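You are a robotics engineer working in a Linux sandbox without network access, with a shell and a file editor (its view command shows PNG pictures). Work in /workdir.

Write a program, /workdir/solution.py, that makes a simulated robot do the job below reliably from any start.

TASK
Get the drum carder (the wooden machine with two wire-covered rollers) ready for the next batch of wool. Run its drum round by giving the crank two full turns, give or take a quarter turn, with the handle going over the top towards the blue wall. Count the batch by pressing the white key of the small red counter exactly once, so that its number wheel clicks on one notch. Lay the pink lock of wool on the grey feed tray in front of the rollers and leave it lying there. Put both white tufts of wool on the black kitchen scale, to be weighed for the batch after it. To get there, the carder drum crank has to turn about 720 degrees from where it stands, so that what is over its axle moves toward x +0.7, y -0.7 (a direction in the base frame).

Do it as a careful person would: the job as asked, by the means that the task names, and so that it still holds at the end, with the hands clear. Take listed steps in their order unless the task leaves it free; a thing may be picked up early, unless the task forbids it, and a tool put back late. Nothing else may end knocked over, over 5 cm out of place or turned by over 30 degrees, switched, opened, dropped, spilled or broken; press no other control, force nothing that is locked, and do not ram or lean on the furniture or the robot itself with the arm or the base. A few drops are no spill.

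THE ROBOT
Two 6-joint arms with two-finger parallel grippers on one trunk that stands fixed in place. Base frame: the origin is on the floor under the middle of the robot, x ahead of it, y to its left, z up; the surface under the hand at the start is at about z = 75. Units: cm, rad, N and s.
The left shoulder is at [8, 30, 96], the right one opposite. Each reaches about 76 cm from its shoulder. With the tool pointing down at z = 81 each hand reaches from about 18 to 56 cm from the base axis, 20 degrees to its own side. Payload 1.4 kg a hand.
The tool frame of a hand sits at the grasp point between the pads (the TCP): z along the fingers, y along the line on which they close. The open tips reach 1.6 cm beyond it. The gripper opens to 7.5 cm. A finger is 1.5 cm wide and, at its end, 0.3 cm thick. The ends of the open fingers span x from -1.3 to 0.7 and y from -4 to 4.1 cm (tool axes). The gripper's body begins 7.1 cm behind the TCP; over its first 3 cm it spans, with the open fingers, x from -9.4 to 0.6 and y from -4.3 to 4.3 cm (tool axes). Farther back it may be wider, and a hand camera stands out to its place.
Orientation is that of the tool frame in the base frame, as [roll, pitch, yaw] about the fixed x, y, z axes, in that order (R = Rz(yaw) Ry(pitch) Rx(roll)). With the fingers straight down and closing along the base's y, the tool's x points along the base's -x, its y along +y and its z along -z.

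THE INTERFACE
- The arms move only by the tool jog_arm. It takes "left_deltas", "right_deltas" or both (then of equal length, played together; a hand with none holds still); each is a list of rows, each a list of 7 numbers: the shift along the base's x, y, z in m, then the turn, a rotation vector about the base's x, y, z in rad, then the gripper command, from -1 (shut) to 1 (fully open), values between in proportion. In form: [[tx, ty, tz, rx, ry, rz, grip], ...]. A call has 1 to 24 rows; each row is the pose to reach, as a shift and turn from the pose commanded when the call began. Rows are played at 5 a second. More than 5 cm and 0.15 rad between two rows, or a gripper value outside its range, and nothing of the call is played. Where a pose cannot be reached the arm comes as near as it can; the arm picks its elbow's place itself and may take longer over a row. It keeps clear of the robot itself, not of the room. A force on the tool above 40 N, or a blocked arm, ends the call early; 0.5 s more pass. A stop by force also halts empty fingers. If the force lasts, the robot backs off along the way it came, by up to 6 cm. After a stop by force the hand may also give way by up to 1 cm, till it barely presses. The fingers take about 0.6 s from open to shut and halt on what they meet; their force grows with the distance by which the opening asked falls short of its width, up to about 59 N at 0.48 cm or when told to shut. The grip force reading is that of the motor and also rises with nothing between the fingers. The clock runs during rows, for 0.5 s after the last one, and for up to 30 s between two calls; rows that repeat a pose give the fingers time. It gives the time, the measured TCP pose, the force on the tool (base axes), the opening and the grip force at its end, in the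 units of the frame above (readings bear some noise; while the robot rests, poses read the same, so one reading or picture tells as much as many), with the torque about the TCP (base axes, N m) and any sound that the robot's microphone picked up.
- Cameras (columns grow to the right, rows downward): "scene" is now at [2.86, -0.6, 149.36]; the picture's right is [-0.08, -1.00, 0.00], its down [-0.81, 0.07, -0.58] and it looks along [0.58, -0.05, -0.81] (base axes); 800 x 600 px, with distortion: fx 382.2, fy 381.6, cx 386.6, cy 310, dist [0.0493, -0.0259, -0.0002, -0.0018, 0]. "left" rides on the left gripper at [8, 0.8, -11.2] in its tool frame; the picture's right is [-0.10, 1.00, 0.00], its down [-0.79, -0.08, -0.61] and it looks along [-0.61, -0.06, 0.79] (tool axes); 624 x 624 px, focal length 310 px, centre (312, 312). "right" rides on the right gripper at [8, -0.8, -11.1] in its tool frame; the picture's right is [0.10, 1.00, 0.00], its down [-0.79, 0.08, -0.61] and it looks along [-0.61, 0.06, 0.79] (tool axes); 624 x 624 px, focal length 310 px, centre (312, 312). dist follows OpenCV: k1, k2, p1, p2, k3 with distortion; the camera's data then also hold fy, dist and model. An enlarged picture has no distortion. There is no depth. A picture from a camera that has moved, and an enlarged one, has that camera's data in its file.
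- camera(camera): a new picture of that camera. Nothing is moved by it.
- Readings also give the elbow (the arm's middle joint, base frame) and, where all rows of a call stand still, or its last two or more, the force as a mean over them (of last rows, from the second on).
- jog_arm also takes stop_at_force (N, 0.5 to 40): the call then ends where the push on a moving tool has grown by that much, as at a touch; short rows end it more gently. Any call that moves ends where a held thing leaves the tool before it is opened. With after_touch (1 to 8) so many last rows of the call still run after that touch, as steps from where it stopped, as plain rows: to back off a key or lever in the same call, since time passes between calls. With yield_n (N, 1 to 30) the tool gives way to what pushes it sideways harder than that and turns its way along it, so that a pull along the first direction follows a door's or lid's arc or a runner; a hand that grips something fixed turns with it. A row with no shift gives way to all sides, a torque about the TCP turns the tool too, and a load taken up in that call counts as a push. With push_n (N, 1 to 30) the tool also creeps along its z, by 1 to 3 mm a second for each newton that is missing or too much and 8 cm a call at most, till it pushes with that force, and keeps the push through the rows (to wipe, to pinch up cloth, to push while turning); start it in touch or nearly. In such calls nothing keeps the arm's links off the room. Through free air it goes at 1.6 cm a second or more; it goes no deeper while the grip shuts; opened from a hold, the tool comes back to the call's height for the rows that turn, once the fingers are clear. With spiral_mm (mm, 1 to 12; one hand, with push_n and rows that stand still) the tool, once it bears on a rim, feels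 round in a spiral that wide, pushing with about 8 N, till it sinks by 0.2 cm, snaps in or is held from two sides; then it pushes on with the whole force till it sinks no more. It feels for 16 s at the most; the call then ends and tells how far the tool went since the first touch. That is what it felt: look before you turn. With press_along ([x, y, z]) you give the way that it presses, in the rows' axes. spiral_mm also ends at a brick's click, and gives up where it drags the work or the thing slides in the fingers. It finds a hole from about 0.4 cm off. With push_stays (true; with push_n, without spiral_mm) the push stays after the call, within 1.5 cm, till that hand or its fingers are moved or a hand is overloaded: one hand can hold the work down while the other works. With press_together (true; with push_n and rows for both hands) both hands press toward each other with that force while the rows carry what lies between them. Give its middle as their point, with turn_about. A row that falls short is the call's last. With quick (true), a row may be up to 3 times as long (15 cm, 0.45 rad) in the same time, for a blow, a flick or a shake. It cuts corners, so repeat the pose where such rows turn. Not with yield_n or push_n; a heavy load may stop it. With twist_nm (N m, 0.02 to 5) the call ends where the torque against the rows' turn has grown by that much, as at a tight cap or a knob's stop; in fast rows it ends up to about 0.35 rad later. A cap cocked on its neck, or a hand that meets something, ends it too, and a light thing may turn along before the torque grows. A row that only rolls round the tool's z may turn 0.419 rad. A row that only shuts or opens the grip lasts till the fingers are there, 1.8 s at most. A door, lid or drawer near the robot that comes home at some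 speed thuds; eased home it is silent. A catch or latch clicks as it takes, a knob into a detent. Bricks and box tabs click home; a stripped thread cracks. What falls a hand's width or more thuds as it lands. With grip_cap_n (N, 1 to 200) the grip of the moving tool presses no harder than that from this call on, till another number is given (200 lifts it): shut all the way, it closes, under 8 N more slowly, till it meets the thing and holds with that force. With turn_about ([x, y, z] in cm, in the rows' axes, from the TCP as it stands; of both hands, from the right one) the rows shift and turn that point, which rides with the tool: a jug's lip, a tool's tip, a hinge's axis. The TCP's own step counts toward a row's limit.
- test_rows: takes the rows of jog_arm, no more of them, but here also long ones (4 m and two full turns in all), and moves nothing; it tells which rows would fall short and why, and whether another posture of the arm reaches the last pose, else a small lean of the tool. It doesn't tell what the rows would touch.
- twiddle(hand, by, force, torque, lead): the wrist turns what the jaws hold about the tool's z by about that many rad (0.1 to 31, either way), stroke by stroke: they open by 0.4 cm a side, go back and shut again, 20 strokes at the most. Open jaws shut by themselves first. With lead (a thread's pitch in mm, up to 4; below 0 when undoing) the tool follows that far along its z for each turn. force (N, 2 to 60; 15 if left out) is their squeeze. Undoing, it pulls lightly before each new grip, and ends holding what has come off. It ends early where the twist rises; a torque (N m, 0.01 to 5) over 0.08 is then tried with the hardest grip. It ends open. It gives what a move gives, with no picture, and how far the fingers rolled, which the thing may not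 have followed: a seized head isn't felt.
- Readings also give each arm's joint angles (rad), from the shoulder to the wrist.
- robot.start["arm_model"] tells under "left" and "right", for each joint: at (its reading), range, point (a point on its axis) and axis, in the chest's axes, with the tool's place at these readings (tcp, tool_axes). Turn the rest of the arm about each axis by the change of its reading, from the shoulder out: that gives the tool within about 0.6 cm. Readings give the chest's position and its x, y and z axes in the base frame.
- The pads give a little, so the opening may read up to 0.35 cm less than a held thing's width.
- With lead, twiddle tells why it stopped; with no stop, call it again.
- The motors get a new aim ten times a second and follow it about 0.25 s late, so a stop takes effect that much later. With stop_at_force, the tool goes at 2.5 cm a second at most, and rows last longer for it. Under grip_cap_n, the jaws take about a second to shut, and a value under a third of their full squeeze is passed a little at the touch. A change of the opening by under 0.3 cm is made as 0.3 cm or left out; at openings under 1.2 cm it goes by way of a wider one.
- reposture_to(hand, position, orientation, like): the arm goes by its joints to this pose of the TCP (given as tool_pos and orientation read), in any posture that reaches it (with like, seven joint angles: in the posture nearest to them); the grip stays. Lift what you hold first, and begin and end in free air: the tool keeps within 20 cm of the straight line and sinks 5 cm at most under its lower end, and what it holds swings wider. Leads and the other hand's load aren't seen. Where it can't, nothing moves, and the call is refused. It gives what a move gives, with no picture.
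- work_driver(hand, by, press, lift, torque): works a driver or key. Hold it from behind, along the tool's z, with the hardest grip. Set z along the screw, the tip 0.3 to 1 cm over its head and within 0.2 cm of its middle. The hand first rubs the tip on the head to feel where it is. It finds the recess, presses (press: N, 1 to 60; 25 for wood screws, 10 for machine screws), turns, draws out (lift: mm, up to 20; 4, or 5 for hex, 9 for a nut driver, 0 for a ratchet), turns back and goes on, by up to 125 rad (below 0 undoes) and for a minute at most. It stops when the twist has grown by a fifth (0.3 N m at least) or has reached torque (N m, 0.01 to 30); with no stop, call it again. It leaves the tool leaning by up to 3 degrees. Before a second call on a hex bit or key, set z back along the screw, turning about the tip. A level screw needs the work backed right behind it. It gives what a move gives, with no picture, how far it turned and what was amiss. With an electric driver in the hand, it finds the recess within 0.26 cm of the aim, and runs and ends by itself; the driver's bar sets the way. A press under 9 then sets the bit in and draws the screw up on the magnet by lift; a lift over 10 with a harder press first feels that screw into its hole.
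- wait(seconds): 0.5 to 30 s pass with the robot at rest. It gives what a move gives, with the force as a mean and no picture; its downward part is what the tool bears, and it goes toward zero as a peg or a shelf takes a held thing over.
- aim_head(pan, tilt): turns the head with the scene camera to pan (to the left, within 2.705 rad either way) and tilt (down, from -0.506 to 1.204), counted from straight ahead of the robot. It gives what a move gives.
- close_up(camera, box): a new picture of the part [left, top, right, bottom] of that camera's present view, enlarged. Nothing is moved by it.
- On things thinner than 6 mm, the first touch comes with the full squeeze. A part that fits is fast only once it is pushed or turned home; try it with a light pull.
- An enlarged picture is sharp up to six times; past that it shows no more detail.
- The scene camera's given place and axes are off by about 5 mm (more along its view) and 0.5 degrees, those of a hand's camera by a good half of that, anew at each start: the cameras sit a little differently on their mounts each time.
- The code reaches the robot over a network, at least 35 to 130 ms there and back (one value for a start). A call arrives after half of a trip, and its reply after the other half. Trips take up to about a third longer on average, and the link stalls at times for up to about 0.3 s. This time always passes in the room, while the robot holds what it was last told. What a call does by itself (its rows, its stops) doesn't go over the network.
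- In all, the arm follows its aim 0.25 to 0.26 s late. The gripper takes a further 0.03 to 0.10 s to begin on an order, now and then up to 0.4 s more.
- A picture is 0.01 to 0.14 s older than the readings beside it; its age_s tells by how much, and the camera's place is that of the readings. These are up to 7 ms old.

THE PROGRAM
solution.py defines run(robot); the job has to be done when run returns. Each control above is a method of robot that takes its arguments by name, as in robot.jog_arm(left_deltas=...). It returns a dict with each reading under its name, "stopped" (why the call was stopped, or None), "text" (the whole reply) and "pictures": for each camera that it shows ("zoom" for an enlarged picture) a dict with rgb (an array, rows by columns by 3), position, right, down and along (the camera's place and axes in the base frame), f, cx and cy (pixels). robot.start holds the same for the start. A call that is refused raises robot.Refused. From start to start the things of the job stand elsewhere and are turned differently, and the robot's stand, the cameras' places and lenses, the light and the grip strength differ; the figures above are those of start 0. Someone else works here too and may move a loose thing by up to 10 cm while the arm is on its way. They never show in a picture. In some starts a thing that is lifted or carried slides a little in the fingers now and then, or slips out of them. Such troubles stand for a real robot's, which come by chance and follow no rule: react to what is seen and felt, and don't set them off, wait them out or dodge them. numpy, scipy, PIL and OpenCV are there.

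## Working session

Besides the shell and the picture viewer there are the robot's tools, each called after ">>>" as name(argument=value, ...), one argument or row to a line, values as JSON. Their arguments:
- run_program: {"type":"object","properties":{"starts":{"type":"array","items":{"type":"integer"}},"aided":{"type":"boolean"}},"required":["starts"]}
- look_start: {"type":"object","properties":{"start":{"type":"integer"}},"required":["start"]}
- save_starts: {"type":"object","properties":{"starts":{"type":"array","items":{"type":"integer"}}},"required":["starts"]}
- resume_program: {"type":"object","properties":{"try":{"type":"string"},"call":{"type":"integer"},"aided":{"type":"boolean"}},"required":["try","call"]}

Start 0 reads:
time: 0.0
left_tool_pos: [30.55, 30.21, 103.31]
left_orientation: [3.138, 0.002, 3.142]
left_contact_force: [-0.6, 0.3, -0.5]
left_ft_torque: [0.0, 0.02, -0.01]
left_gripper_width: 7.5
left_finger_force: 0.1
left_joint angles: [-0.005, 0.084, 0.0, 1.525, 1.531, 1.574, -0.005]
left_elbow: [10.19, 30.0, 122.31]
right_tool_pos: [26.98, -19.5, 103.4]
right_orientation: [3.134, 0.0, -3.14]
right_contact_force: [0.1, -0.6, -0.5]
right_ft_torque: [0.0, 0.02, 0.0]
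right_gripper_width: 7.5
right_finger_force: 0.1
right_joint angles: [0.387, 0.026, 0.0, 1.583, 1.529, 1.564, 0.387]
right_elbow: [8.5, -28.99, 122.42]
chest position: [-0.02, -0.01, 96.0]
chest axes: [[1.0, 0.0, 0.0], [0.0, 1.0, 0.0], [0.0, 0.0, 1.0]]
head pan, tilt: [-0.08, 0.948]
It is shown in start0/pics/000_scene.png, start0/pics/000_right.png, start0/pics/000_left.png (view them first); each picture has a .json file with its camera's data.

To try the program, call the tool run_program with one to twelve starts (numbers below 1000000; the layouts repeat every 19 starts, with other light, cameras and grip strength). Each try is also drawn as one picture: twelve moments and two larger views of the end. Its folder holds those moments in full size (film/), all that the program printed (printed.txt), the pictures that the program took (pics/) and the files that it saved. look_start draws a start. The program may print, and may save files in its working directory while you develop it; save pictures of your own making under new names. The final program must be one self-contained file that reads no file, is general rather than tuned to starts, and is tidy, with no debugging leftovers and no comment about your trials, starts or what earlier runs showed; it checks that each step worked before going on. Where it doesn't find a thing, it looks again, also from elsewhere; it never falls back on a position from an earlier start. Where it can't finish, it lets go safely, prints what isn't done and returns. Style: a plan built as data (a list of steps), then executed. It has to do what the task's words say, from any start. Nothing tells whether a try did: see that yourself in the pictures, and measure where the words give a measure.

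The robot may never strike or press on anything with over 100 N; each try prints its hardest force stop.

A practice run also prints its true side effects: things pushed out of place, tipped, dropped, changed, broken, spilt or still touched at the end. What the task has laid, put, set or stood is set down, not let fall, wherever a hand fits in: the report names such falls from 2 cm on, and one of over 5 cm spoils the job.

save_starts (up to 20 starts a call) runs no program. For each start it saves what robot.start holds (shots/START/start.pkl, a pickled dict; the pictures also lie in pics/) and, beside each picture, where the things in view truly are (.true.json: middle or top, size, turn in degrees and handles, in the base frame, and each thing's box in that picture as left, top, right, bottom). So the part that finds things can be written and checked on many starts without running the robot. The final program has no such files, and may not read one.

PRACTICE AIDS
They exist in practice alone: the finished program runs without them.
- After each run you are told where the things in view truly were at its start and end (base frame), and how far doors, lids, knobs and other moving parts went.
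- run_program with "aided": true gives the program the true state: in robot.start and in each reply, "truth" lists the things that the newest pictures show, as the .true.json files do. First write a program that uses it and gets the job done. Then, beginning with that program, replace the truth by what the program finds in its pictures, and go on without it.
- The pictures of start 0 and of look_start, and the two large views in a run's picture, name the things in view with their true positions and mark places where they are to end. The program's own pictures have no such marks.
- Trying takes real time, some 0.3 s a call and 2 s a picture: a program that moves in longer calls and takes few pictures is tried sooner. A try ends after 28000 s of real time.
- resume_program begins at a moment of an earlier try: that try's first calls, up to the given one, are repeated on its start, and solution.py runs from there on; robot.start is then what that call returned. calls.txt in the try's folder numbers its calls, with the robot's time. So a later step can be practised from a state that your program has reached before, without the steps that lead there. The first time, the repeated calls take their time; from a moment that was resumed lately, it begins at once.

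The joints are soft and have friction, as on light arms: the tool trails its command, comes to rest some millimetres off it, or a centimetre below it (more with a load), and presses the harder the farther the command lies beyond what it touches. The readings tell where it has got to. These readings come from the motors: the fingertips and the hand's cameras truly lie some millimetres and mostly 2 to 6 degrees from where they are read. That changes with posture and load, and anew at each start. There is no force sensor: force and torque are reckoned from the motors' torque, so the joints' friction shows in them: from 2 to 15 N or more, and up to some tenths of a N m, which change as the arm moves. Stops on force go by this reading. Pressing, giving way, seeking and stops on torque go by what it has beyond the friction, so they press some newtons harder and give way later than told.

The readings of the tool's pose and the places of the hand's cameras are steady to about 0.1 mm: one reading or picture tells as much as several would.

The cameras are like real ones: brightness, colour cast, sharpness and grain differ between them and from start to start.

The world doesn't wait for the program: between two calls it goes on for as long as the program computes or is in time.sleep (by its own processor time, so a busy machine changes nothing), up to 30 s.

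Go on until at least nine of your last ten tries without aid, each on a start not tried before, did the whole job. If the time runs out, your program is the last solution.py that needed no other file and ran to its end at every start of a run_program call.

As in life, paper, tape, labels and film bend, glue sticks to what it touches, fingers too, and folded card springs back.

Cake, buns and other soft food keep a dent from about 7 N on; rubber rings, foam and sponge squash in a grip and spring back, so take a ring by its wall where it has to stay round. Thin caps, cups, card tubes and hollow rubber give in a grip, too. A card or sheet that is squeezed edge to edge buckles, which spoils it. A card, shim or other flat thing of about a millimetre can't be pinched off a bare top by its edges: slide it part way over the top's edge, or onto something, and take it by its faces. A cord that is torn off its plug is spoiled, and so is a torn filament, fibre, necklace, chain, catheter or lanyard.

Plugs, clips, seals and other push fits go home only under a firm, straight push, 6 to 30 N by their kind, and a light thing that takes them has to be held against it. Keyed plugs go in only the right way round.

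```bash
cd /workdir; ls -laR . | head -50; cat start0/pics/*.json; nproc; free -g; python3 -c "import cv2, scipy, numpy, sys; print(cv2.__version__, scipy.__version__, numpy.__version__, sys.version)"
```

```text
.:
total 16
drwxr-xr-x  4 agent agent 4096 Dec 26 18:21 .
drwxr-xr-x 22 root  root  4096 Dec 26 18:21 ..
drwxr-xr-x  2 agent agent 4096 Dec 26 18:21 pics
drwxr-xr-x  3 agent agent 4096 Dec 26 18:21 start0

./pics:
total 8
drwxr-xr-x 2 agent agent 4096 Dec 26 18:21 .
drwxr-xr-x 4 agent agent 4096 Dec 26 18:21 ..

./start0:
total 12
drwxr-xr-x 3 agent agent 4096 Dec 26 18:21 .
drwxr-xr-x 4 agent agent 4096 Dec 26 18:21 ..
drwxr-xr-x 2 agent agent 4096 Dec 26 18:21 pics

./start0/pics:
total 1824
drwxr-xr-x 2 agent agent   4096 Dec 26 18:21 .
drwxr-xr-x 3 agent agent   4096 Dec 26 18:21 ..
-rw-r--r-- 1 agent agent    196 Jan  1  1970 000_left.json
-rw-r--r-- 1 agent agent 632792 Jan  1  1970 000_left.png
-rw-r--r-- 1 agent agent    196 Jan  1  1970 000_right.json
-rw-r--r-- 1 agent agent 575275 Jan  1  1970 000_right.png
-rw-r--r-- 1 agent agent    274 Jan  1  1970 000_scene.json
-rw-r--r-- 1 agent agent 632186 Jan  1  1970 000_scene.png
{"position": [22.49, 30.96, 114.47], "right": [0.0968, 0.9953, 0.0028], "down": [0.7851, -0.0781, 0.6144], "along": [0.6118, -0.0572, -0.789], "f": 309.8, "cx": 312.0, "cy": 312.0, "age_s": 0.043}{"position": [18.93, -20.29, 114.46], "right": [-0.0994, 0.9951, 0.0062], "down": [0.7858, 0.0746, 0.614], "along": [0.6105, 0.0659, -0.7893], "f": 309.8, "cx": 312.0, "cy": 312.0, "age_s": 0.045}{"position": [2.86, -0.6, 149.36], "right": [-0.0801, -0.9968, 0.0], "down": [-0.8099, 0.0651, -0.583], "along": [0.5811, -0.0467, -0.8125], "f": 382.2, "cx": 386.6, "cy": 310.0, "fy": 381.6, "dist": [0.0493, -0.0259, -0.0002, -0.0018, 0], "model":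 "radial", "age_s": 0.023}2
               total        used        free      shared  buff/cache   available
Mem:               3           0           3           0           0           3
Swap:              0           0           0
4.12.0 1.16.1 2.3.5 3.13.15 (main, Aug  5 2026, 12:25:43) [GCC 15.3.0]
```

View /workdir/start0/pics/000_scene.png

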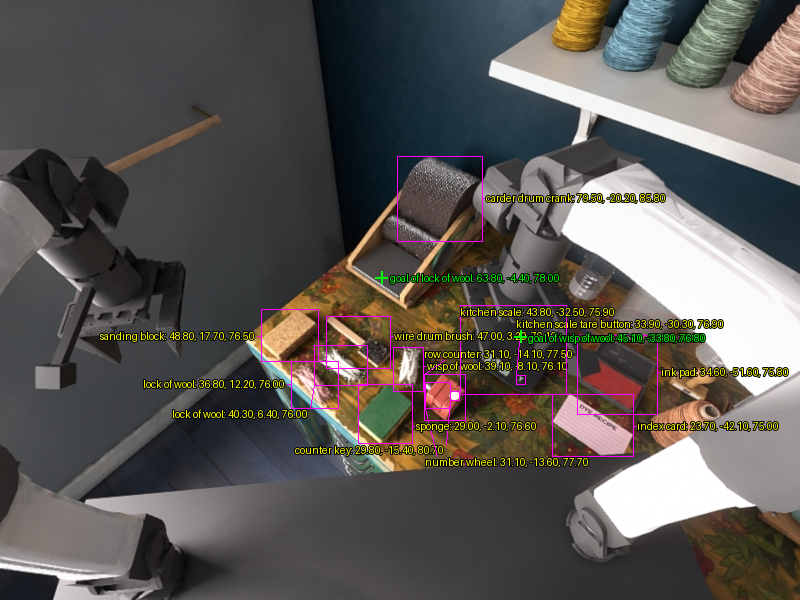

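View /workdir/start0/pics/000_right.png

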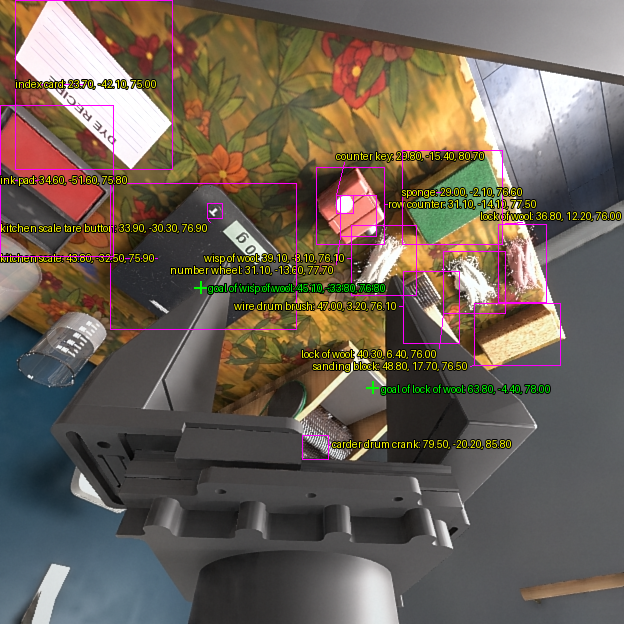

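View /workdir/start0/pics/000_left.png

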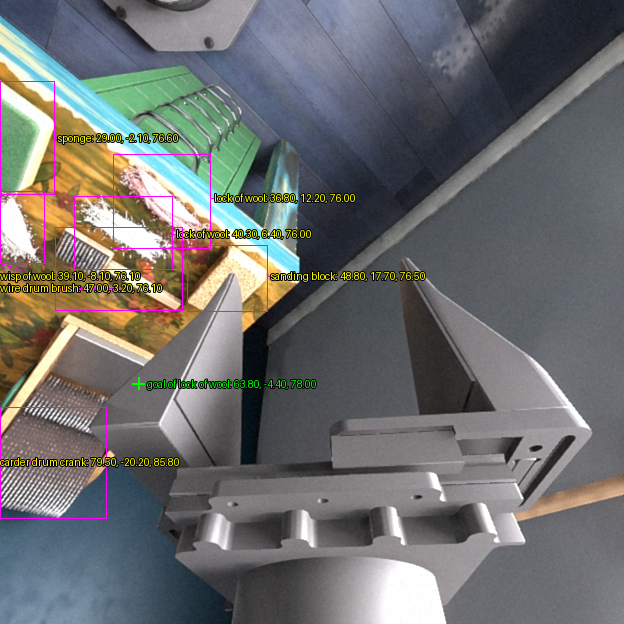

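>>> save_starts(
  starts=[0,1,2,3,4,5,6,7,8,9,10,11,12,13,14,15,16,17,18],
)

```text
shots/0: start.pkl, pics/000_scene.true.json, pics/000_right.true.json, pics/000_left.true.json
shots/1: start.pkl, pics/000_scene.true.json, pics/000_right.true.json, pics/000_left.true.json
shots/2: start.pkl, pics/000_scene.true.json, pics/000_right.true.json, pics/000_left.true.json
shots/3: start.pkl, pics/000_scene.true.json, pics/000_right.true.json, pics/000_left.true.json
shots/4: start.pkl, pics/000_scene.true.json, pics/000_right.true.json, pics/000_left.true.json
shots/5: start.pkl, pics/000_scene.true.json, pics/000_right.true.json, pics/000_left.true.json
shots/6: start.pkl, pics/000_scene.true.json, pics/000_right.true.json, pics/000_left.true.json
shots/7: start.pkl, pics/000_scene.true.json, pics/000_right.true.json, pics/000_left.true.json
shots/8: start.pkl, pics/000_scene.true.json, pics/000_right.true.json, pics/000_left.true.json
shots/9: start.pkl, pics/000_scene.true.json, pics/000_right.true.json, pics/000_left.true.json
shots/10: start.pkl, pics/000_scene.true.json, pics/000_right.true.json, pics/000_left.true.json
shots/11: start.pkl, pics/000_scene.true.json, pics/000_right.true.json, pics/000_left.true.json
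shots/12: start.pkl, pics/000_scene.true.json, pics/000_right.true.json, pics/000_left.true.json
shots/13: start.pkl, pics/000_scene.true.json, pics/000_right.true.json, pics/000_left.true.json
shots/14: start.pkl, pics/000_scene.true.json, pics/000_right.true.json, pics/000_left.true.json
shots/15: start.pkl, pics/000_scene.true.json, pics/000_right.true.json, pics/000_left.true.json
shots/16: start.pkl, pics/000_scene.true.json, pics/000_right.true.json, pics/000_left.true.json
shots/17: start.pkl, pics/000_scene.true.json, pics/000_right.true.json, pics/000_left.true.json
shots/18: start.pkl, pics/000_scene.true.json, pics/000_right.true.json, pics/000_left.true.json
```

```bash
cd /workdir; ls shots/0 shots/0/pics; cat shots/0/pics/000_scene.true.json; python3 -c "
import pickle
d=pickle.load(open('shots/0/start.pkl','rb'))
for k,v in d.items():
    if k=='pictures':
        for c,p in v.items(): print(c,{a:(b if a!='rgb' else b.shape) for a,b in p.items()})
    else: print(k,':',v)
"
```

```text
shots/0:
pics
start.pkl

shots/0/pics:
000_left.json
000_left.png
000_left.true.json
000_right.json
000_right.png
000_right.true.json
000_scene.json
000_scene.png
000_scene.true.json
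{"time_s": 0.0, "things": [{"name": "carder drum crank", "centre": [79.5, -20.2, 85.8], "handles": [[69.5, -30.2, 92.5]], "moves": "turns", "axis": [0.71, 0.71, 0.0], "pivot": [79.5, -20.2, 85.8], "now": 0.0, "shut_open": [0.0, 360.0], "box": [397, 156, 482, 241]}, {"name": "counter key", "centre": [29.8, -15.4, 80.7], "handles": [[29.8, -15.4, 81.1]], "moves": "slides", "axis": [0.0, 0.0, -1.0], "now": -0.0, "shut_open": [0.0, 0.5], "box": [450, 391, 459, 400]}, {"name": "lock of wool", "centre": [36.8, 12.2, 76.0], "size": [8.6, 3.3, 2.0], "yaw": 37.0, "tilt": 0, "foot_top_z": [75.0, 77.0], "box": [291, 361, 338, 408]}, {"name": "feed tray of the carder", "top": [63.8, -4.4, 78.0], "size": [14.0, 6.0], "yaw": -135.0}, {"name": "lock of wool", "centre": [40.3, 6.4, 76.0], "size": [8.6, 3.3, 2.0], "yaw": -135.0, "tilt": 0, "foot_top_z": [75.0, 77.0], "box": [314, 345, 367, 385]}, {"name": "kitchen scale pan", "top": [45.1, -33.8, 76.8], "size": [14.6, 14.0], "yaw": -135.0}, {"name": "wisp of wool", "centre": [39.1, -8.1, 76.1], "size": [7.6, 3.8, 2.3], "yaw": -14.0, "tilt": 0, "foot_top_z": [75.0, 77.3], "box": [393, 347, 423, 391]}, {"name": "number wheel", "centre": [31.1, -13.6, 77.7], "moves": "turns", "axis": [0.71, 0.71, 0.0], "pivot": [30.8, -13.9, 77.7], "now": -0.0, "shut_open": [0.0, 360.0], "box": [425, 382, 450, 408]}, {"name": "row counter", "centre": [31.1, -14.1, 77.5], "size": [5.6, 6.0, 5.0], "yaw": -135.0, "tilt": 0, "foot_top_z": [75.0, 80.0], "box": [424, 374, 465, 420]}, {"name": "kitchen scale tare button", "centre": [33.9, -30.3, 76.9], "handles": [[33.9, -30.3, 77.1]], "moves": "slides", "axis": [0.0, 0.0, -1.0], "now": -0.0, "shut_open": [0.0, 0.2], "box": [516, 375, 525, 384]}, {"name": "sponge", "centre": [29.0, -2.1, 76.6], "corners": [[30.0,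 -7.4, 77.9], [34.3, -3.2, 75.3], [27.9, 3.2, 75.3], [23.7, -1.1, 75.3]], "top_z": 78.2, "box": [358, 384, 412, 443]}, {"name": "kitchen scale", "centre": [43.8, -32.5, 75.9], "size": [17.0, 22.0, 1.8], "yaw": -135.0, "tilt": 0, "foot_top_z": [75.0, 76.8], "box": [460, 305, 566, 394]}, {"name": "sanding block", "centre": [48.8, 17.7, 76.5], "size": [11.0, 6.2, 3.0], "yaw": -45.0, "tilt": 0, "foot_top_z": [75.0, 78.0], "box": [261, 309, 318, 361]}, {"name": "index card", "centre": [23.7, -42.1, 75.0], "size": [12.7, 7.6, 0.0], "yaw": -135.0, "tilt": 0, "foot_top_z": [75.0, 75.0], "box": [552, 394, 633, 456]}, {"name": "wire drum brush", "centre": [47.0, 3.2, 76.1], "size": [17.0, 4.4, 2.2], "yaw": -135.0, "tilt": 0, "foot_top_z": [75.0, 77.2], "box": [326, 316, 390, 368]}, {"name": "ink pad", "centre": [34.6, -51.6, 75.8], "size": [11.0, 14.4, 1.6], "yaw": -135.0, "tilt": 0, "foot_top_z": [75.0, 76.6], "box": [577, 335, 657, 414]}]}stopped : None
text : time: 0.0
left_tool_pos: [30.55, 30.21, 103.31]
left_orientation: [3.138, 0.002, 3.142]
left_contact_force: [-0.6, 0.3, -0.5]
left_ft_torque: [0.0, 0.02, -0.01]
left_gripper_width: 7.5
left_finger_force: 0.1
left_joint angles: [-0.005, 0.084, 0.0, 1.525, 1.531, 1.574, -0.005]
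left_elbow: [10.19, 30.0, 122.31]
right_tool_pos: [26.98, -19.5, 103.4]
right_orientation: [3.134, 0.0, -3.14]
right_contact_force: [0.1, -0.6, -0.5]
right_ft_torque: [0.0, 0.02, 0.0]
right_gripper_width: 7.5
right_finger_force: 0.1
right_joint angles: [0.387, 0.026, 0.0, 1.583, 1.529, 1.564, 0.387]
right_elbow: [8.5, -28.99, 122.42]
chest position: [-0.02, -0.01, 96.0]
chest axes: [[1.0, 0.0, 0.0], [0.0, 1.0, 0.0], [0.0, 0.0, 1.0]]
head pan, tilt: [-0.08, 0.948]
time : 0.0
left_tool_pos : [30.55, 30.21, 103.31]
left_orientation : [3.138, 0.002, 3.142]
left_contact_force : [-0.6, 0.3, -0.5]
left_ft_torque : [0.0, 0.02, -0.01]
left_gripper_width : 7.5
left_finger_force : 0.1
left_joint angles : [-0.005, 0.084, 0.0, 1.525, 1.531, 1.574, -0.005]
left_elbow : [10.19, 30.0, 122.31]
right_tool_pos : [26.98, -19.5, 103.4]
right_orientation : [3.134, 0.0, -3.14]
right_contact_force : [0.1, -0.6, -0.5]
right_ft_torque : [0.0, 0.02, 0.0]
right_gripper_width : 7.5
right_finger_force : 0.1
right_joint angles : [0.387, 0.026, 0.0, 1.583, 1.529, 1.564, 0.387]
right_elbow : [8.5, -28.99, 122.42]
chest position : [-0.02, -0.01, 96.0]
chest axes : [[1.0, 0.0, 0.0], [0.0, 1.0, 0.0], [0.0, 0.0, 1.0]]
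head pan, tilt : [-0.08, 0.948]
scene {'position': array([  2.86,  -0.6 , 149.36]), 'right': array([-0.0801, -0.9968,  0.    ]), 'down': array([-0.8099,  0.0651, -0.583 ]), 'along': array([ 0.5811, -0.0467, -0.8125]), 'f': 382.2, 'cx': 386.6, 'cy': 310.0, 'fy': 381.6, 'dist': array([ 0.0493, -0.0259, -0.0002, -0.0018,  0.    ]), 'model': 'radial', 'age_s': 0.023, 'rgb': (600, 800, 3)}
right {'position': array([ 18.93, -20.29, 114.46]), 'right': array([-0.0994,  0.9951,  0.0062]), 'down': array([0.7858, 0.0746, 0.614 ]), 'along': array([ 0.6105,  0.0659, -0.7893]), 'f': 309.8, 'cx': 312.0, 'cy': 312.0, 'age_s': 0.045, 'rgb': (624, 624, 3)}
left {'position': array([ 22.49,  30.96, 114.47]), 'right': array([0.0968, 0.9953, 0.0028]), 'down': array([ 0.7851, -0.0781,  0.6144]), 'along': array([ 0.6118, -0.0572, -0.789 ]), 'f': 309.8, 'cx': 312.0, 'cy': 312.0, 'age_s': 0.043, 'rgb': (624, 624, 3)}
arm_model : {'left': {'at': [-0.00541, 0.0836, 0.0, 1.52612, 1.53048, 1.57464, -0.00559], 'range': [[-2.58309, 3.01942], [-1.53589, 2.05949], [0.0, 0.0], [0.03491, 3.05433], [-1.53589, 1.53589], [0.03491, 3.10669], [-2.05949, 2.05949]], 'point': [[6.0, 30.0, -4.09], [8.0, 30.01, 0.0], [8.0, 30.01, 0.0], [10.2, 30.02, 26.31], [34.92, 30.15, 31.35], [38.88, 30.18, 23.96], [34.93, 30.17, 20.42]], 'axis': [[0.0, 0.0, -1.0], [-0.0053, 1.0, 0.0], [0.0, 0.0, 0.0], [-0.0053, 1.0, 0.0], [-0.0053, 1.0, 0.0], [1.0, 0.0053, 0.0015], [-0.0015, -0.0039, 1.0]], 'slides': [False, False, False, False, False, False, False], 'tcp': [30.55, 30.22, 7.32], 'tool_axes': [[-1.0, 0.0002, -0.0015], [0.0002, 1.0, 0.0039], [0.0015, 0.0039, -1.0]]}, 'right': {'at': [0.38816, 0.02618, 0.0, 1.58336, 1.52908, 1.56399, 0.38676], 'range': [[-2.58309, 3.01942], [-1.53589, 2.05949], [0.0, 0.0], [0.03491, 3.05433], [-1.53589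, 1.53589], [0.03491, 3.10669], [-2.05949, 2.05949]], 'point': [[6.0, -30.0, -4.09], [7.85, -29.24, 0.0], [7.85, -29.24, 0.0], [8.49, -28.98, 26.39], [31.36, -19.63, 31.44], [35.04, -18.12, 24.05], [31.39, -19.59, 20.51]], 'axis': [[0.0, 0.0, 1.0], [-0.3785, 0.9256, 0.0], [0.0, 0.0, 0.0], [-0.3785, 0.9256, 0.0], [-0.3785, 0.9256, 0.0], [-0.9256, -0.3785, -0.0031], [0.0003, 0.0074, -1.0]], 'slides': [False, False, False, False, False, False, False], 'tcp': [26.99, -19.5, 7.41], 'tool_axes': [[-1.0, -0.0013, -0.0003], [-0.0013, 1.0, 0.0074], [0.0003, 0.0074, -1.0]]}}
```

```bash
cd /workdir; mkdir -p tmp; cat > tools.py <<'E'
import pickle, json, numpy as np
from PIL import Image, ImageDraw
def load(s):
    return pickle.load(open(f'/workdir/shots/{s}/start.pkl','rb'))
def truth(s):
    out=[]
    for c in ['scene','right','left']:
        for t in json.load(open(f'/workdir/shots/{s}/pics/000_{c}.true.json'))['things']:
            key=(t['name'],tuple(t.get('centre',t.get('top'))))
            if key not in [(o['name'],tuple(o.get('centre',o.get('top')))) for o in out]: out.append(t)
    return out
def sheet(ims,cols,path,size=None,labels=None):
    ims=[Image.fromarray(i) if isinstance(i,np.ndarray) else i for i in ims]
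    if size: ims=[i.resize(size,Image.LANCZOS) for i in ims]
    w=max(i.size[0] for i in ims);h=max(i.size[1] for i in ims)
    rows=(len(ims)+cols-1)//cols
    S=Image.new('RGB',(w*cols,h*rows))
    for k,i in enumerate(ims):
        i=i.convert('RGB')
        if labels: ImageDraw.Draw(i).text((3,3),str(labels[k]),fill=(255,255,0))
        S.paste(i,((k%cols)*w,(k//cols)*h))
    S.save(path)
E
python3 -c "
from tools import *
for s in range(19):
    d=load(s);T=truth(s)
    print('---',s,'L',d['left_tool_pos'],'R',d['right_tool_pos'],'head',d['head pan, tilt'],d['chest position'])
    for t in T:
        if t['name']=='carder drum crank': print('  crank',t['pivot'],t['handles'],t['axis'],t['now'])
        elif 'wool' in t['name'] or t['name'] in('row counter','kitchen scale'): print('  ',t['name'],t['centre'],t['size'],t['yaw'])
        elif 'top' in t: print('  ',t['name'],t['top'],t['size'],t['yaw'])
        elif t['name']=='counter key': print('   key',t['handles'])
    print('   others',[t['name'] for t in T if not any(w in t['name'] for w in ['wool','carder','counter','scale','wheel'])])
sheet([load(s)['pictures']['scene']['rgb'] for s in range(0,6)],2,'tmp/a.png',labels=range(0,6))
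sheet([load(s)['pictures']['scene']['rgb'] for s in range(6,12)],2,'tmp/b.png',labels=range(6,12))
sheet([load(s)['pictures']['scene']['rgb'] for s in range(12,19)],2,'tmp/c.png',labels=range(12,19))
"
```

```text
--- 0 L [30.55, 30.21, 103.31] R [26.98, -19.5, 103.4] head [-0.08, 0.948] [-0.02, -0.01, 96.0]
  crank [79.5, -20.2, 85.8] [[69.5, -30.2, 92.5]] [0.71, 0.71, 0.0] 0.0
   key [[29.8, -15.4, 81.1]]
   lock of wool [36.8, 12.2, 76.0] [8.6, 3.3, 2.0] 37.0
   feed tray of the carder [63.8, -4.4, 78.0] [14.0, 6.0] -135.0
   lock of wool [40.3, 6.4, 76.0] [8.6, 3.3, 2.0] -135.0
   kitchen scale pan [45.1, -33.8, 76.8] [14.6, 14.0] -135.0
   wisp of wool [39.1, -8.1, 76.1] [7.6, 3.8, 2.3] -14.0
   row counter [31.1, -14.1, 77.5] [5.6, 6.0, 5.0] -135.0
   kitchen scale [43.8, -32.5, 75.9] [17.0, 22.0, 1.8] -135.0
   others ['sponge', 'sanding block', 'index card', 'wire drum brush', 'ink pad']
--- 1 L [30.51, 30.0, 103.31] R [25.95, -21.01, 103.41] head [-0.01, 0.876] [-0.02, -0.01, 96.01]
  crank [79.5, -20.2, 85.8] [[69.5, -30.2, 92.5]] [0.71, 0.71, 0.0] 0.0
   key [[29.8, -15.4, 81.1]]
   lock of wool [36.4, 10.3, 76.0] [8.6, 3.3, 2.0] -135.0
   feed tray of the carder [63.8, -4.4, 78.0] [14.0, 6.0] -135.0
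   lock of wool [40.3, 6.4, 76.0] [8.6, 3.3, 2.0] -135.0
   kitchen scale pan [45.1, -33.8, 76.8] [14.6, 14.0] -135.0
   wisp of wool [38.7, -9.7, 76.1] [7.6, 3.8, 2.3] 144.0
   row counter [31.1, -14.1, 77.5] [5.6, 6.0, 5.0] -135.0
   kitchen scale [43.8, -32.5, 75.9] [17.0, 22.0, 1.8] -135.0
   others ['sponge', 'sanding block', 'index card', 'wire drum brush', 'ink pad']
--- 2 L [30.59, 30.02, 103.29] R [29.62, -32.05, 103.36] head [-0.175, 1.009] [-0.01, 0.0, 96.0]
  crank [79.5, -20.2, 85.8] [[69.5, -30.2, 92.5]] [0.71, 0.71, 0.0] 0.0
   key [[29.8, -15.4, 81.1]]
   lock of wool [36.4, 10.3, 76.0] [8.6, 3.3, 2.0] -135.0
   feed tray of the carder [63.8, -4.4, 78.0] [14.0, 6.0] -135.0
   lock of wool [40.3, 6.4, 76.0] [8.6, 3.3, 2.0] -135.0
   kitchen scale pan [45.1, -33.8, 76.8] [14.6, 14.0] -135.0
   wisp of wool [37.5, -7.8, 76.1] [7.6, 3.8, 2.3] 27.0
   kitchen scale [43.8, -32.5, 75.9] [17.0, 22.0, 1.8] -135.0
   row counter [31.1, -14.1, 77.5] [5.6, 6.0, 5.0] -135.0
   others ['index card', 'ink pad', 'cone of yarn', 'sanding block', 'cone of yarn']
--- 3 L [30.61, 29.96, 103.36] R [29.27, -26.35, 103.43] head [-0.323, 1.009] [-0.01, 0.01, 95.99]
  crank [79.5, -20.2, 85.8] [[69.5, -30.2, 92.5]] [0.71, 0.71, 0.0] 0.0
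   key [[29.8, -15.4, 81.1]]
   lock of wool [36.6, 11.0, 76.0] [8.6, 3.3, 2.0] 35.0
   feed tray of the carder [63.8, -4.4, 78.0] [14.0, 6.0] -135.0
   lock of wool [43.3, 7.8, 76.0] [8.6, 3.3, 2.0] -137.0
   kitchen scale pan [45.1, -33.8, 76.8] [14.6, 14.0] -135.0
   wisp of wool [39.3, -9.1, 76.1] [7.6, 3.8, 2.3] 42.0
   row counter [31.1, -14.1, 77.5] [5.6, 6.0, 5.0] -135.0
   kitchen scale [43.8, -32.5, 75.9] [17.0, 22.0, 1.8] -135.0
   others ['index card', 'sanding block', 'sponge', 'ink pad', 'cone of yarn']
--- 4 L [30.71, 29.81, 103.05] R [27.42, -19.97, 103.22] head [-0.211, 0.817] [-0.01, 0.01, 96.0]
  crank [79.5, -20.2, 85.8] [[69.5, -30.2, 92.5]] [0.71, 0.71, 0.0] 0.0
   key [[29.8, -15.4, 81.1]]
   lock of wool [36.4, 10.3, 76.0] [8.6, 3.3, 2.0] -135.0
   feed tray of the carder [63.8, -4.4, 78.0] [14.0, 6.0] -135.0
   lock of wool [40.5, 4.3, 76.0] [8.6, 3.3, 2.0] 49.0
   kitchen scale pan [45.1, -33.8, 76.8] [14.6, 14.0] -135.0
   wisp of wool [38.0, -9.1, 76.1] [7.6, 3.8, 2.3] -47.0
   row counter [31.1, -14.1, 77.5] [5.6, 6.0, 5.0] -135.0
   kitchen scale [43.8, -32.5, 75.9] [17.0, 22.0, 1.8] -135.0
   others ['sponge', 'sanding block', 'index card', 'wire drum brush', 'ink pad']
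--- 5 L [30.49, 30.2, 103.32] R [26.71, -19.89, 103.46] head [-0.246, 0.867] [-0.0, -0.0, 96.0]
  crank [79.5, -20.2, 85.8] [[69.5, -30.2, 92.5]] [0.71, 0.71, 0.0] 0.0
   key [[29.8, -15.4, 81.1]]
   lock of wool [35.1, 10.7, 76.0] [8.6, 3.3, 2.0] -123.0
   feed tray of the carder [63.8, -4.4, 78.0] [14.0, 6.0] -135.0
   lock of wool [40.3, 6.4, 76.0] [8.6, 3.3, 2.0] -135.0
   kitchen scale pan [45.1, -33.8, 76.8] [14.6, 14.0] -135.0
   wisp of wool [39.0, -9.7, 76.1] [7.6, 3.8, 2.3] 84.0
   row counter [31.1, -14.1, 77.5] [5.6, 6.0, 5.0] -135.0
   kitchen scale [43.8, -32.5, 75.9] [17.0, 22.0, 1.8] -135.0
   others ['sponge', 'sanding block', 'index card', 'wire drum brush', 'ink pad']
--- 6 L [30.58, 30.0, 103.33] R [26.18, -20.69, 103.43] head [-0.234, 0.84] [-0.0, -0.02, 95.99]
  crank [79.5, -20.2, 85.8] [[69.5, -30.2, 92.5]] [0.71, 0.71, 0.0] 0.0
   key [[29.8, -15.4, 81.1]]
   lock of wool [36.4, 10.3, 76.0] [8.6, 3.3, 2.0] -135.0
   feed tray of the carder [63.8, -4.4, 78.0] [14.0, 6.0] -135.0
   lock of wool [40.3, 6.4, 76.0] [8.6, 3.3, 2.0] -135.0
   kitchen scale pan [45.1, -33.8, 76.8] [14.6, 14.0] -135.0
   wisp of wool [39.5, -9.2, 76.1] [7.6, 3.8, 2.3] -9.0
   row counter [31.1, -14.1, 77.5] [5.6, 6.0, 5.0] -135.0
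   kitchen scale [43.8, -32.5, 75.9] [17.0, 22.0, 1.8] -135.0
   others ['sponge', 'sanding block', 'index card', 'wire drum brush', 'ink pad']
--- 7 L [30.52, 29.99, 103.34] R [28.88, -26.78, 103.4] head [-0.415, 0.894] [-0.0, 0.01, 96.0]
  crank [79.5, -27.2, 85.8] [[69.5, -37.3, 92.5]] [0.71, 0.71, 0.0] 0.0
   key [[29.8, -22.5, 81.1]]
   lock of wool [37.5, 4.9, 76.0] [8.6, 3.3, 2.0] -150.0
   feed tray of the carder [63.8, -11.5, 78.0] [14.0, 6.0] -135.0
   lock of wool [40.3, -0.7, 76.0] [8.6, 3.3, 2.0] -135.0
   kitchen scale pan [45.1, -40.9, 76.8] [14.6, 14.0] -135.0
   wisp of wool [39.6, -14.7, 76.1] [7.6, 3.8, 2.3] 116.0
   row counter [31.1, -21.2, 77.5] [5.6, 6.0, 5.0] -135.0
   kitchen scale [43.8, -39.6, 75.9] [17.0, 22.0, 1.8] -135.0
   others ['sponge', 'index card', 'sanding block', 'wire drum brush', 'ink pad']
--- 8 L [30.58, 29.79, 103.31] R [26.51, -20.07, 103.42] head [-0.237, 0.998] [-0.01, 0.01, 95.98]
  crank [79.5, -20.2, 85.8] [[69.5, -30.2, 92.5]] [0.71, 0.71, 0.0] 0.0
   key [[29.8, -15.4, 81.1]]
   lock of wool [36.4, 10.3, 76.0] [8.6, 3.3, 2.0] -135.0
   feed tray of the carder [63.8, -4.4, 78.0] [14.0, 6.0] -135.0
   lock of wool [41.3, 6.4, 76.0] [8.6, 3.3, 2.0] 29.0
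   kitchen scale pan [45.1, -33.8, 76.8] [14.6, 14.0] -135.0
   wisp of wool [38.8, -8.8, 76.1] [7.6, 3.8, 2.3] 26.0
   row counter [31.1, -14.1, 77.5] [5.6, 6.0, 5.0] -135.0
   kitchen scale [43.8, -32.5, 75.9] [17.0, 22.0, 1.8] -135.0
   others ['sponge', 'sanding block', 'index card', 'wire drum brush', 'ink pad']
--- 9 L [30.54, 30.01, 103.34] R [29.63, -26.03, 103.44] head [-0.55, 0.895] [0.01, 0.0, 96.01]
  crank [79.5, -20.2, 85.8] [[69.5, -30.2, 92.5]] [0.71, 0.71, 0.0] 0.0
   key [[29.8, -15.4, 81.1]]
   lock of wool [36.4, 10.3, 76.0] [8.6, 3.3, 2.0] -135.0
   feed tray of the carder [63.8, -4.4, 78.0] [14.0, 6.0] -135.0
   lock of wool [42.5, 8.1, 76.0] [8.6, 3.3, 2.0] 28.0
   kitchen scale pan [45.1, -33.8, 76.8] [14.6, 14.0] -135.0
   wisp of wool [40.2, -11.0, 76.1] [7.6, 3.8, 2.3] 69.0
   row counter [31.1, -14.1, 77.5] [5.6, 6.0, 5.0] -135.0
   kitchen scale [43.8, -32.5, 75.9] [17.0, 22.0, 1.8] -135.0
   others ['index card', 'sanding block', 'sponge', 'ink pad', 'cone of yarn']
--- 10 L [30.62, 29.79, 103.32] R [28.21, -27.45, 103.4] head [-0.257, 0.916] [0.01, -0.0, 95.99]
  crank [79.5, -20.2, 85.8] [[69.5, -30.2, 92.5]] [0.71, 0.71, 0.0] 0.0
   key [[29.8, -15.4, 81.1]]
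   lock of wool [36.4, 10.3, 76.0] [8.6, 3.3, 2.0] -135.0
   feed tray of the carder [63.8, -4.4, 78.0] [14.0, 6.0] -135.0
   lock of wool [39.4, 5.3, 76.0] [8.6, 3.3, 2.0] -122.0
   kitchen scale pan [45.1, -33.8, 76.8] [14.6, 14.0] -135.0
   wisp of wool [40.1, -11.7, 76.1] [7.6, 3.8, 2.3] -71.0
   row counter [31.1, -14.1, 77.5] [5.6, 6.0, 5.0] -135.0
   kitchen scale [43.8, -32.5, 75.9] [17.0, 22.0, 1.8] -135.0
   others ['index card', 'sanding block', 'ink pad', 'sponge', 'cone of yarn']
--- 11 L [30.59, 30.02, 103.32] R [27.2, -28.47, 103.41] head [-0.141, 1.014] [-0.0, -0.01, 96.0]
  crank [79.5, -20.2, 85.8] [[69.5, -30.2, 92.5]] [0.71, 0.71, 0.0] 0.0
   key [[29.8, -15.4, 81.1]]
   lock of wool [36.4, 10.3, 76.0] [8.6, 3.3, 2.0] -135.0
   feed tray of the carder [63.8, -4.4, 78.0] [14.0, 6.0] -135.0
   lock of wool [42.9, 6.7, 76.0] [8.6, 3.3, 2.0] -137.0
   kitchen scale pan [45.1, -33.8, 76.8] [14.6, 14.0] -135.0
   wisp of wool [37.3, -7.7, 76.1] [7.6, 3.8, 2.3] 50.0
   row counter [31.1, -14.1, 77.5] [5.6, 6.0, 5.0] -135.0
   kitchen scale [43.8, -32.5, 75.9] [17.0, 22.0, 1.8] -135.0
   others ['index card', 'sanding block', 'ink pad', 'cone of yarn', 'sponge']
--- 12 L [30.62, 29.77, 103.31] R [26.92, -28.83, 103.39] head [-0.579, 0.951] [-0.01, -0.0, 96.01]
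  crank [76.0, -30.8, 85.8] [[66.0, -40.8, 92.5]] [0.71, 0.71, 0.0] 0.0
   key [[26.3, -26.0, 81.1]]
   lock of wool [32.7, -1.6, 76.0] [8.6, 3.3, 2.0] -140.0
   feed tray of the carder [60.2, -15.0, 78.0] [14.0, 6.0] -135.0
   lock of wool [39.2, -2.8, 76.0] [8.6, 3.3, 2.0] 41.0
   kitchen scale pan [41.6, -44.4, 76.8] [14.6, 14.0] -135.0
   wisp of wool [38.3, -20.0, 76.1] [7.6, 3.8, 2.3] 138.0
   row counter [27.6, -24.7, 77.5] [5.6, 6.0, 5.0] -135.0
   kitchen scale [40.3, -43.1, 75.9] [17.0, 22.0, 1.8] -135.0
   others ['sponge', 'wire drum brush', 'index card', 'sanding block', 'ink pad']
--- 13 L [30.61, 29.97, 103.33] R [27.24, -28.48, 103.41] head [0.003, 1.035] [-0.01, -0.01, 96.0]
  crank [79.5, -20.2, 85.8] [[69.5, -30.2, 92.5]] [0.71, 0.71, 0.0] 0.0
   key [[29.8, -15.4, 81.1]]
   lock of wool [36.4, 10.3, 76.0] [8.6, 3.3, 2.0] -135.0
   feed tray of the carder [63.8, -4.4, 78.0] [14.0, 6.0] -135.0
   lock of wool [40.3, 6.4, 76.0] [8.6, 3.3, 2.0] -135.0
   kitchen scale pan [45.1, -33.8, 76.8] [14.6, 14.0] -135.0
   wisp of wool [38.6, -8.1, 76.1] [7.6, 3.8, 2.3] -69.0
   row counter [31.1, -14.1, 77.5] [5.6, 6.0, 5.0] -135.0
   kitchen scale [43.8, -32.5, 75.9] [17.0, 22.0, 1.8] -135.0
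   others ['index card', 'sanding block', 'ink pad', 'cone of yarn', 'sponge']
--- 14 L [30.28, 30.01, 103.36] R [28.87, -26.89, 103.45] head [-0.599, 1.021] [0.0, -0.01, 96.01]
  crank [79.5, -20.2, 85.8] [[69.5, -30.2, 92.5]] [0.71, 0.71, 0.0] 0.0
   key [[29.8, -15.4, 81.1]]
   lock of wool [36.4, 10.3, 76.0] [8.6, 3.3, 2.0] -135.0
   feed tray of the carder [63.8, -4.4, 78.0] [14.0, 6.0] -135.0
   lock of wool [40.3, 6.4, 76.0] [8.6, 3.3, 2.0] -135.0
   kitchen scale pan [45.1, -33.8, 76.8] [14.6, 14.0] -135.0
   wisp of wool [38.6, -8.8, 76.1] [7.6, 3.8, 2.3] 146.0
   row counter [31.1, -14.1, 77.5] [5.6, 6.0, 5.0] -135.0
   kitchen scale [43.8, -32.5, 75.9] [17.0, 22.0, 1.8] -135.0
   others ['index card', 'sanding block', 'sponge', 'ink pad', 'cone of yarn']
--- 15 L [30.57, 29.75, 103.35] R [29.2, -30.98, 103.44] head [-0.192, 0.937] [-0.0, -0.01, 95.98]
  crank [79.5, -20.2, 85.8] [[69.5, -30.2, 92.5]] [0.71, 0.71, 0.0] 0.0
   key [[29.8, -15.4, 81.1]]
   lock of wool [36.4, 10.3, 76.0] [8.6, 3.3, 2.0] -135.0
   feed tray of the carder [63.8, -4.4, 78.0] [14.0, 6.0] -135.0
   lock of wool [42.9, 8.6, 76.0] [8.6, 3.3, 2.0] 52.0
   kitchen scale pan [45.1, -33.8, 76.8] [14.6, 14.0] -135.0
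   wisp of wool [40.8, -10.8, 76.1] [7.6, 3.8, 2.3] 119.0
   row counter [31.1, -14.1, 77.5] [5.6, 6.0, 5.0] -135.0
   kitchen scale [43.8, -32.5, 75.9] [17.0, 22.0, 1.8] -135.0
   others ['index card', 'ink pad', 'sanding block', 'cone of yarn', 'sponge']
--- 16 L [30.57, 30.01, 103.32] R [26.26, -20.57, 103.44] head [-0.422, 1.007] [-0.01, 0.01, 95.99]
  crank [79.5, -20.2, 85.8] [[69.5, -30.2, 92.5]] [0.71, 0.71, 0.0] 0.0
   key [[29.8, -15.4, 81.1]]
   lock of wool [34.1, 10.7, 76.0] [8.6, 3.3, 2.0] -138.0
   feed tray of the carder [63.8, -4.4, 78.0] [14.0, 6.0] -135.0
   lock of wool [42.4, 7.2, 76.0] [8.6, 3.3, 2.0] 47.0
   kitchen scale pan [45.1, -33.8, 76.8] [14.6, 14.0] -135.0
   wisp of wool [39.0, -10.4, 76.1] [7.6, 3.8, 2.3] -158.0
   row counter [31.1, -14.1, 77.5] [5.6, 6.0, 5.0] -135.0
   kitchen scale [43.8, -32.5, 75.9] [17.0, 22.0, 1.8] -135.0
   others ['sponge', 'sanding block', 'index card', 'wire drum brush', 'ink pad']
--- 17 L [30.34, 29.99, 103.26] R [27.27, -19.85, 103.37] head [-0.356, 0.866] [0.0, 0.01, 96.01]
  crank [79.5, -20.2, 85.8] [[69.5, -30.2, 92.5]] [0.71, 0.71, 0.0] 0.0
   key [[29.8, -15.4, 81.1]]
   lock of wool [34.3, 10.4, 76.0] [8.6, 3.3, 2.0] 48.0
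   feed tray of the carder [63.8, -4.4, 78.0] [14.0, 6.0] -135.0
   lock of wool [40.3, 6.4, 76.0] [8.6, 3.3, 2.0] -135.0
   kitchen scale pan [45.1, -33.8, 76.8] [14.6, 14.0] -135.0
   wisp of wool [36.6, -7.7, 76.1] [7.6, 3.8, 2.3] 24.0
   row counter [31.1, -14.1, 77.5] [5.6, 6.0, 5.0] -135.0
   kitchen scale [43.8, -32.5, 75.9] [17.0, 22.0, 1.8] -135.0
   others ['sponge', 'sanding block', 'index card', 'wire drum brush', 'ink pad']
--- 18 L [30.55, 30.0, 103.35] R [28.74, -26.95, 103.42] head [-0.014, 0.866] [-0.0, 0.01, 96.01]
  crank [79.5, -20.2, 85.8] [[69.5, -30.2, 92.5]] [0.71, 0.71, 0.0] 0.0
   key [[29.8, -15.4, 81.1]]
   lock of wool [36.4, 10.3, 76.0] [8.6, 3.3, 2.0] -135.0
   feed tray of the carder [63.8, -4.4, 78.0] [14.0, 6.0] -135.0
   lock of wool [41.6, 7.8, 76.0] [8.6, 3.3, 2.0] 45.0
   kitchen scale pan [45.1, -33.8, 76.8] [14.6, 14.0] -135.0
   wisp of wool [40.3, -9.2, 76.1] [7.6, 3.8, 2.3] -135.0
   row counter [31.1, -14.1, 77.5] [5.6, 6.0, 5.0] -135.0
   kitchen scale [43.8, -32.5, 75.9] [17.0, 22.0, 1.8] -135.0
   others ['index card', 'sanding block', 'sponge', 'ink pad', 'cone of yarn']
```

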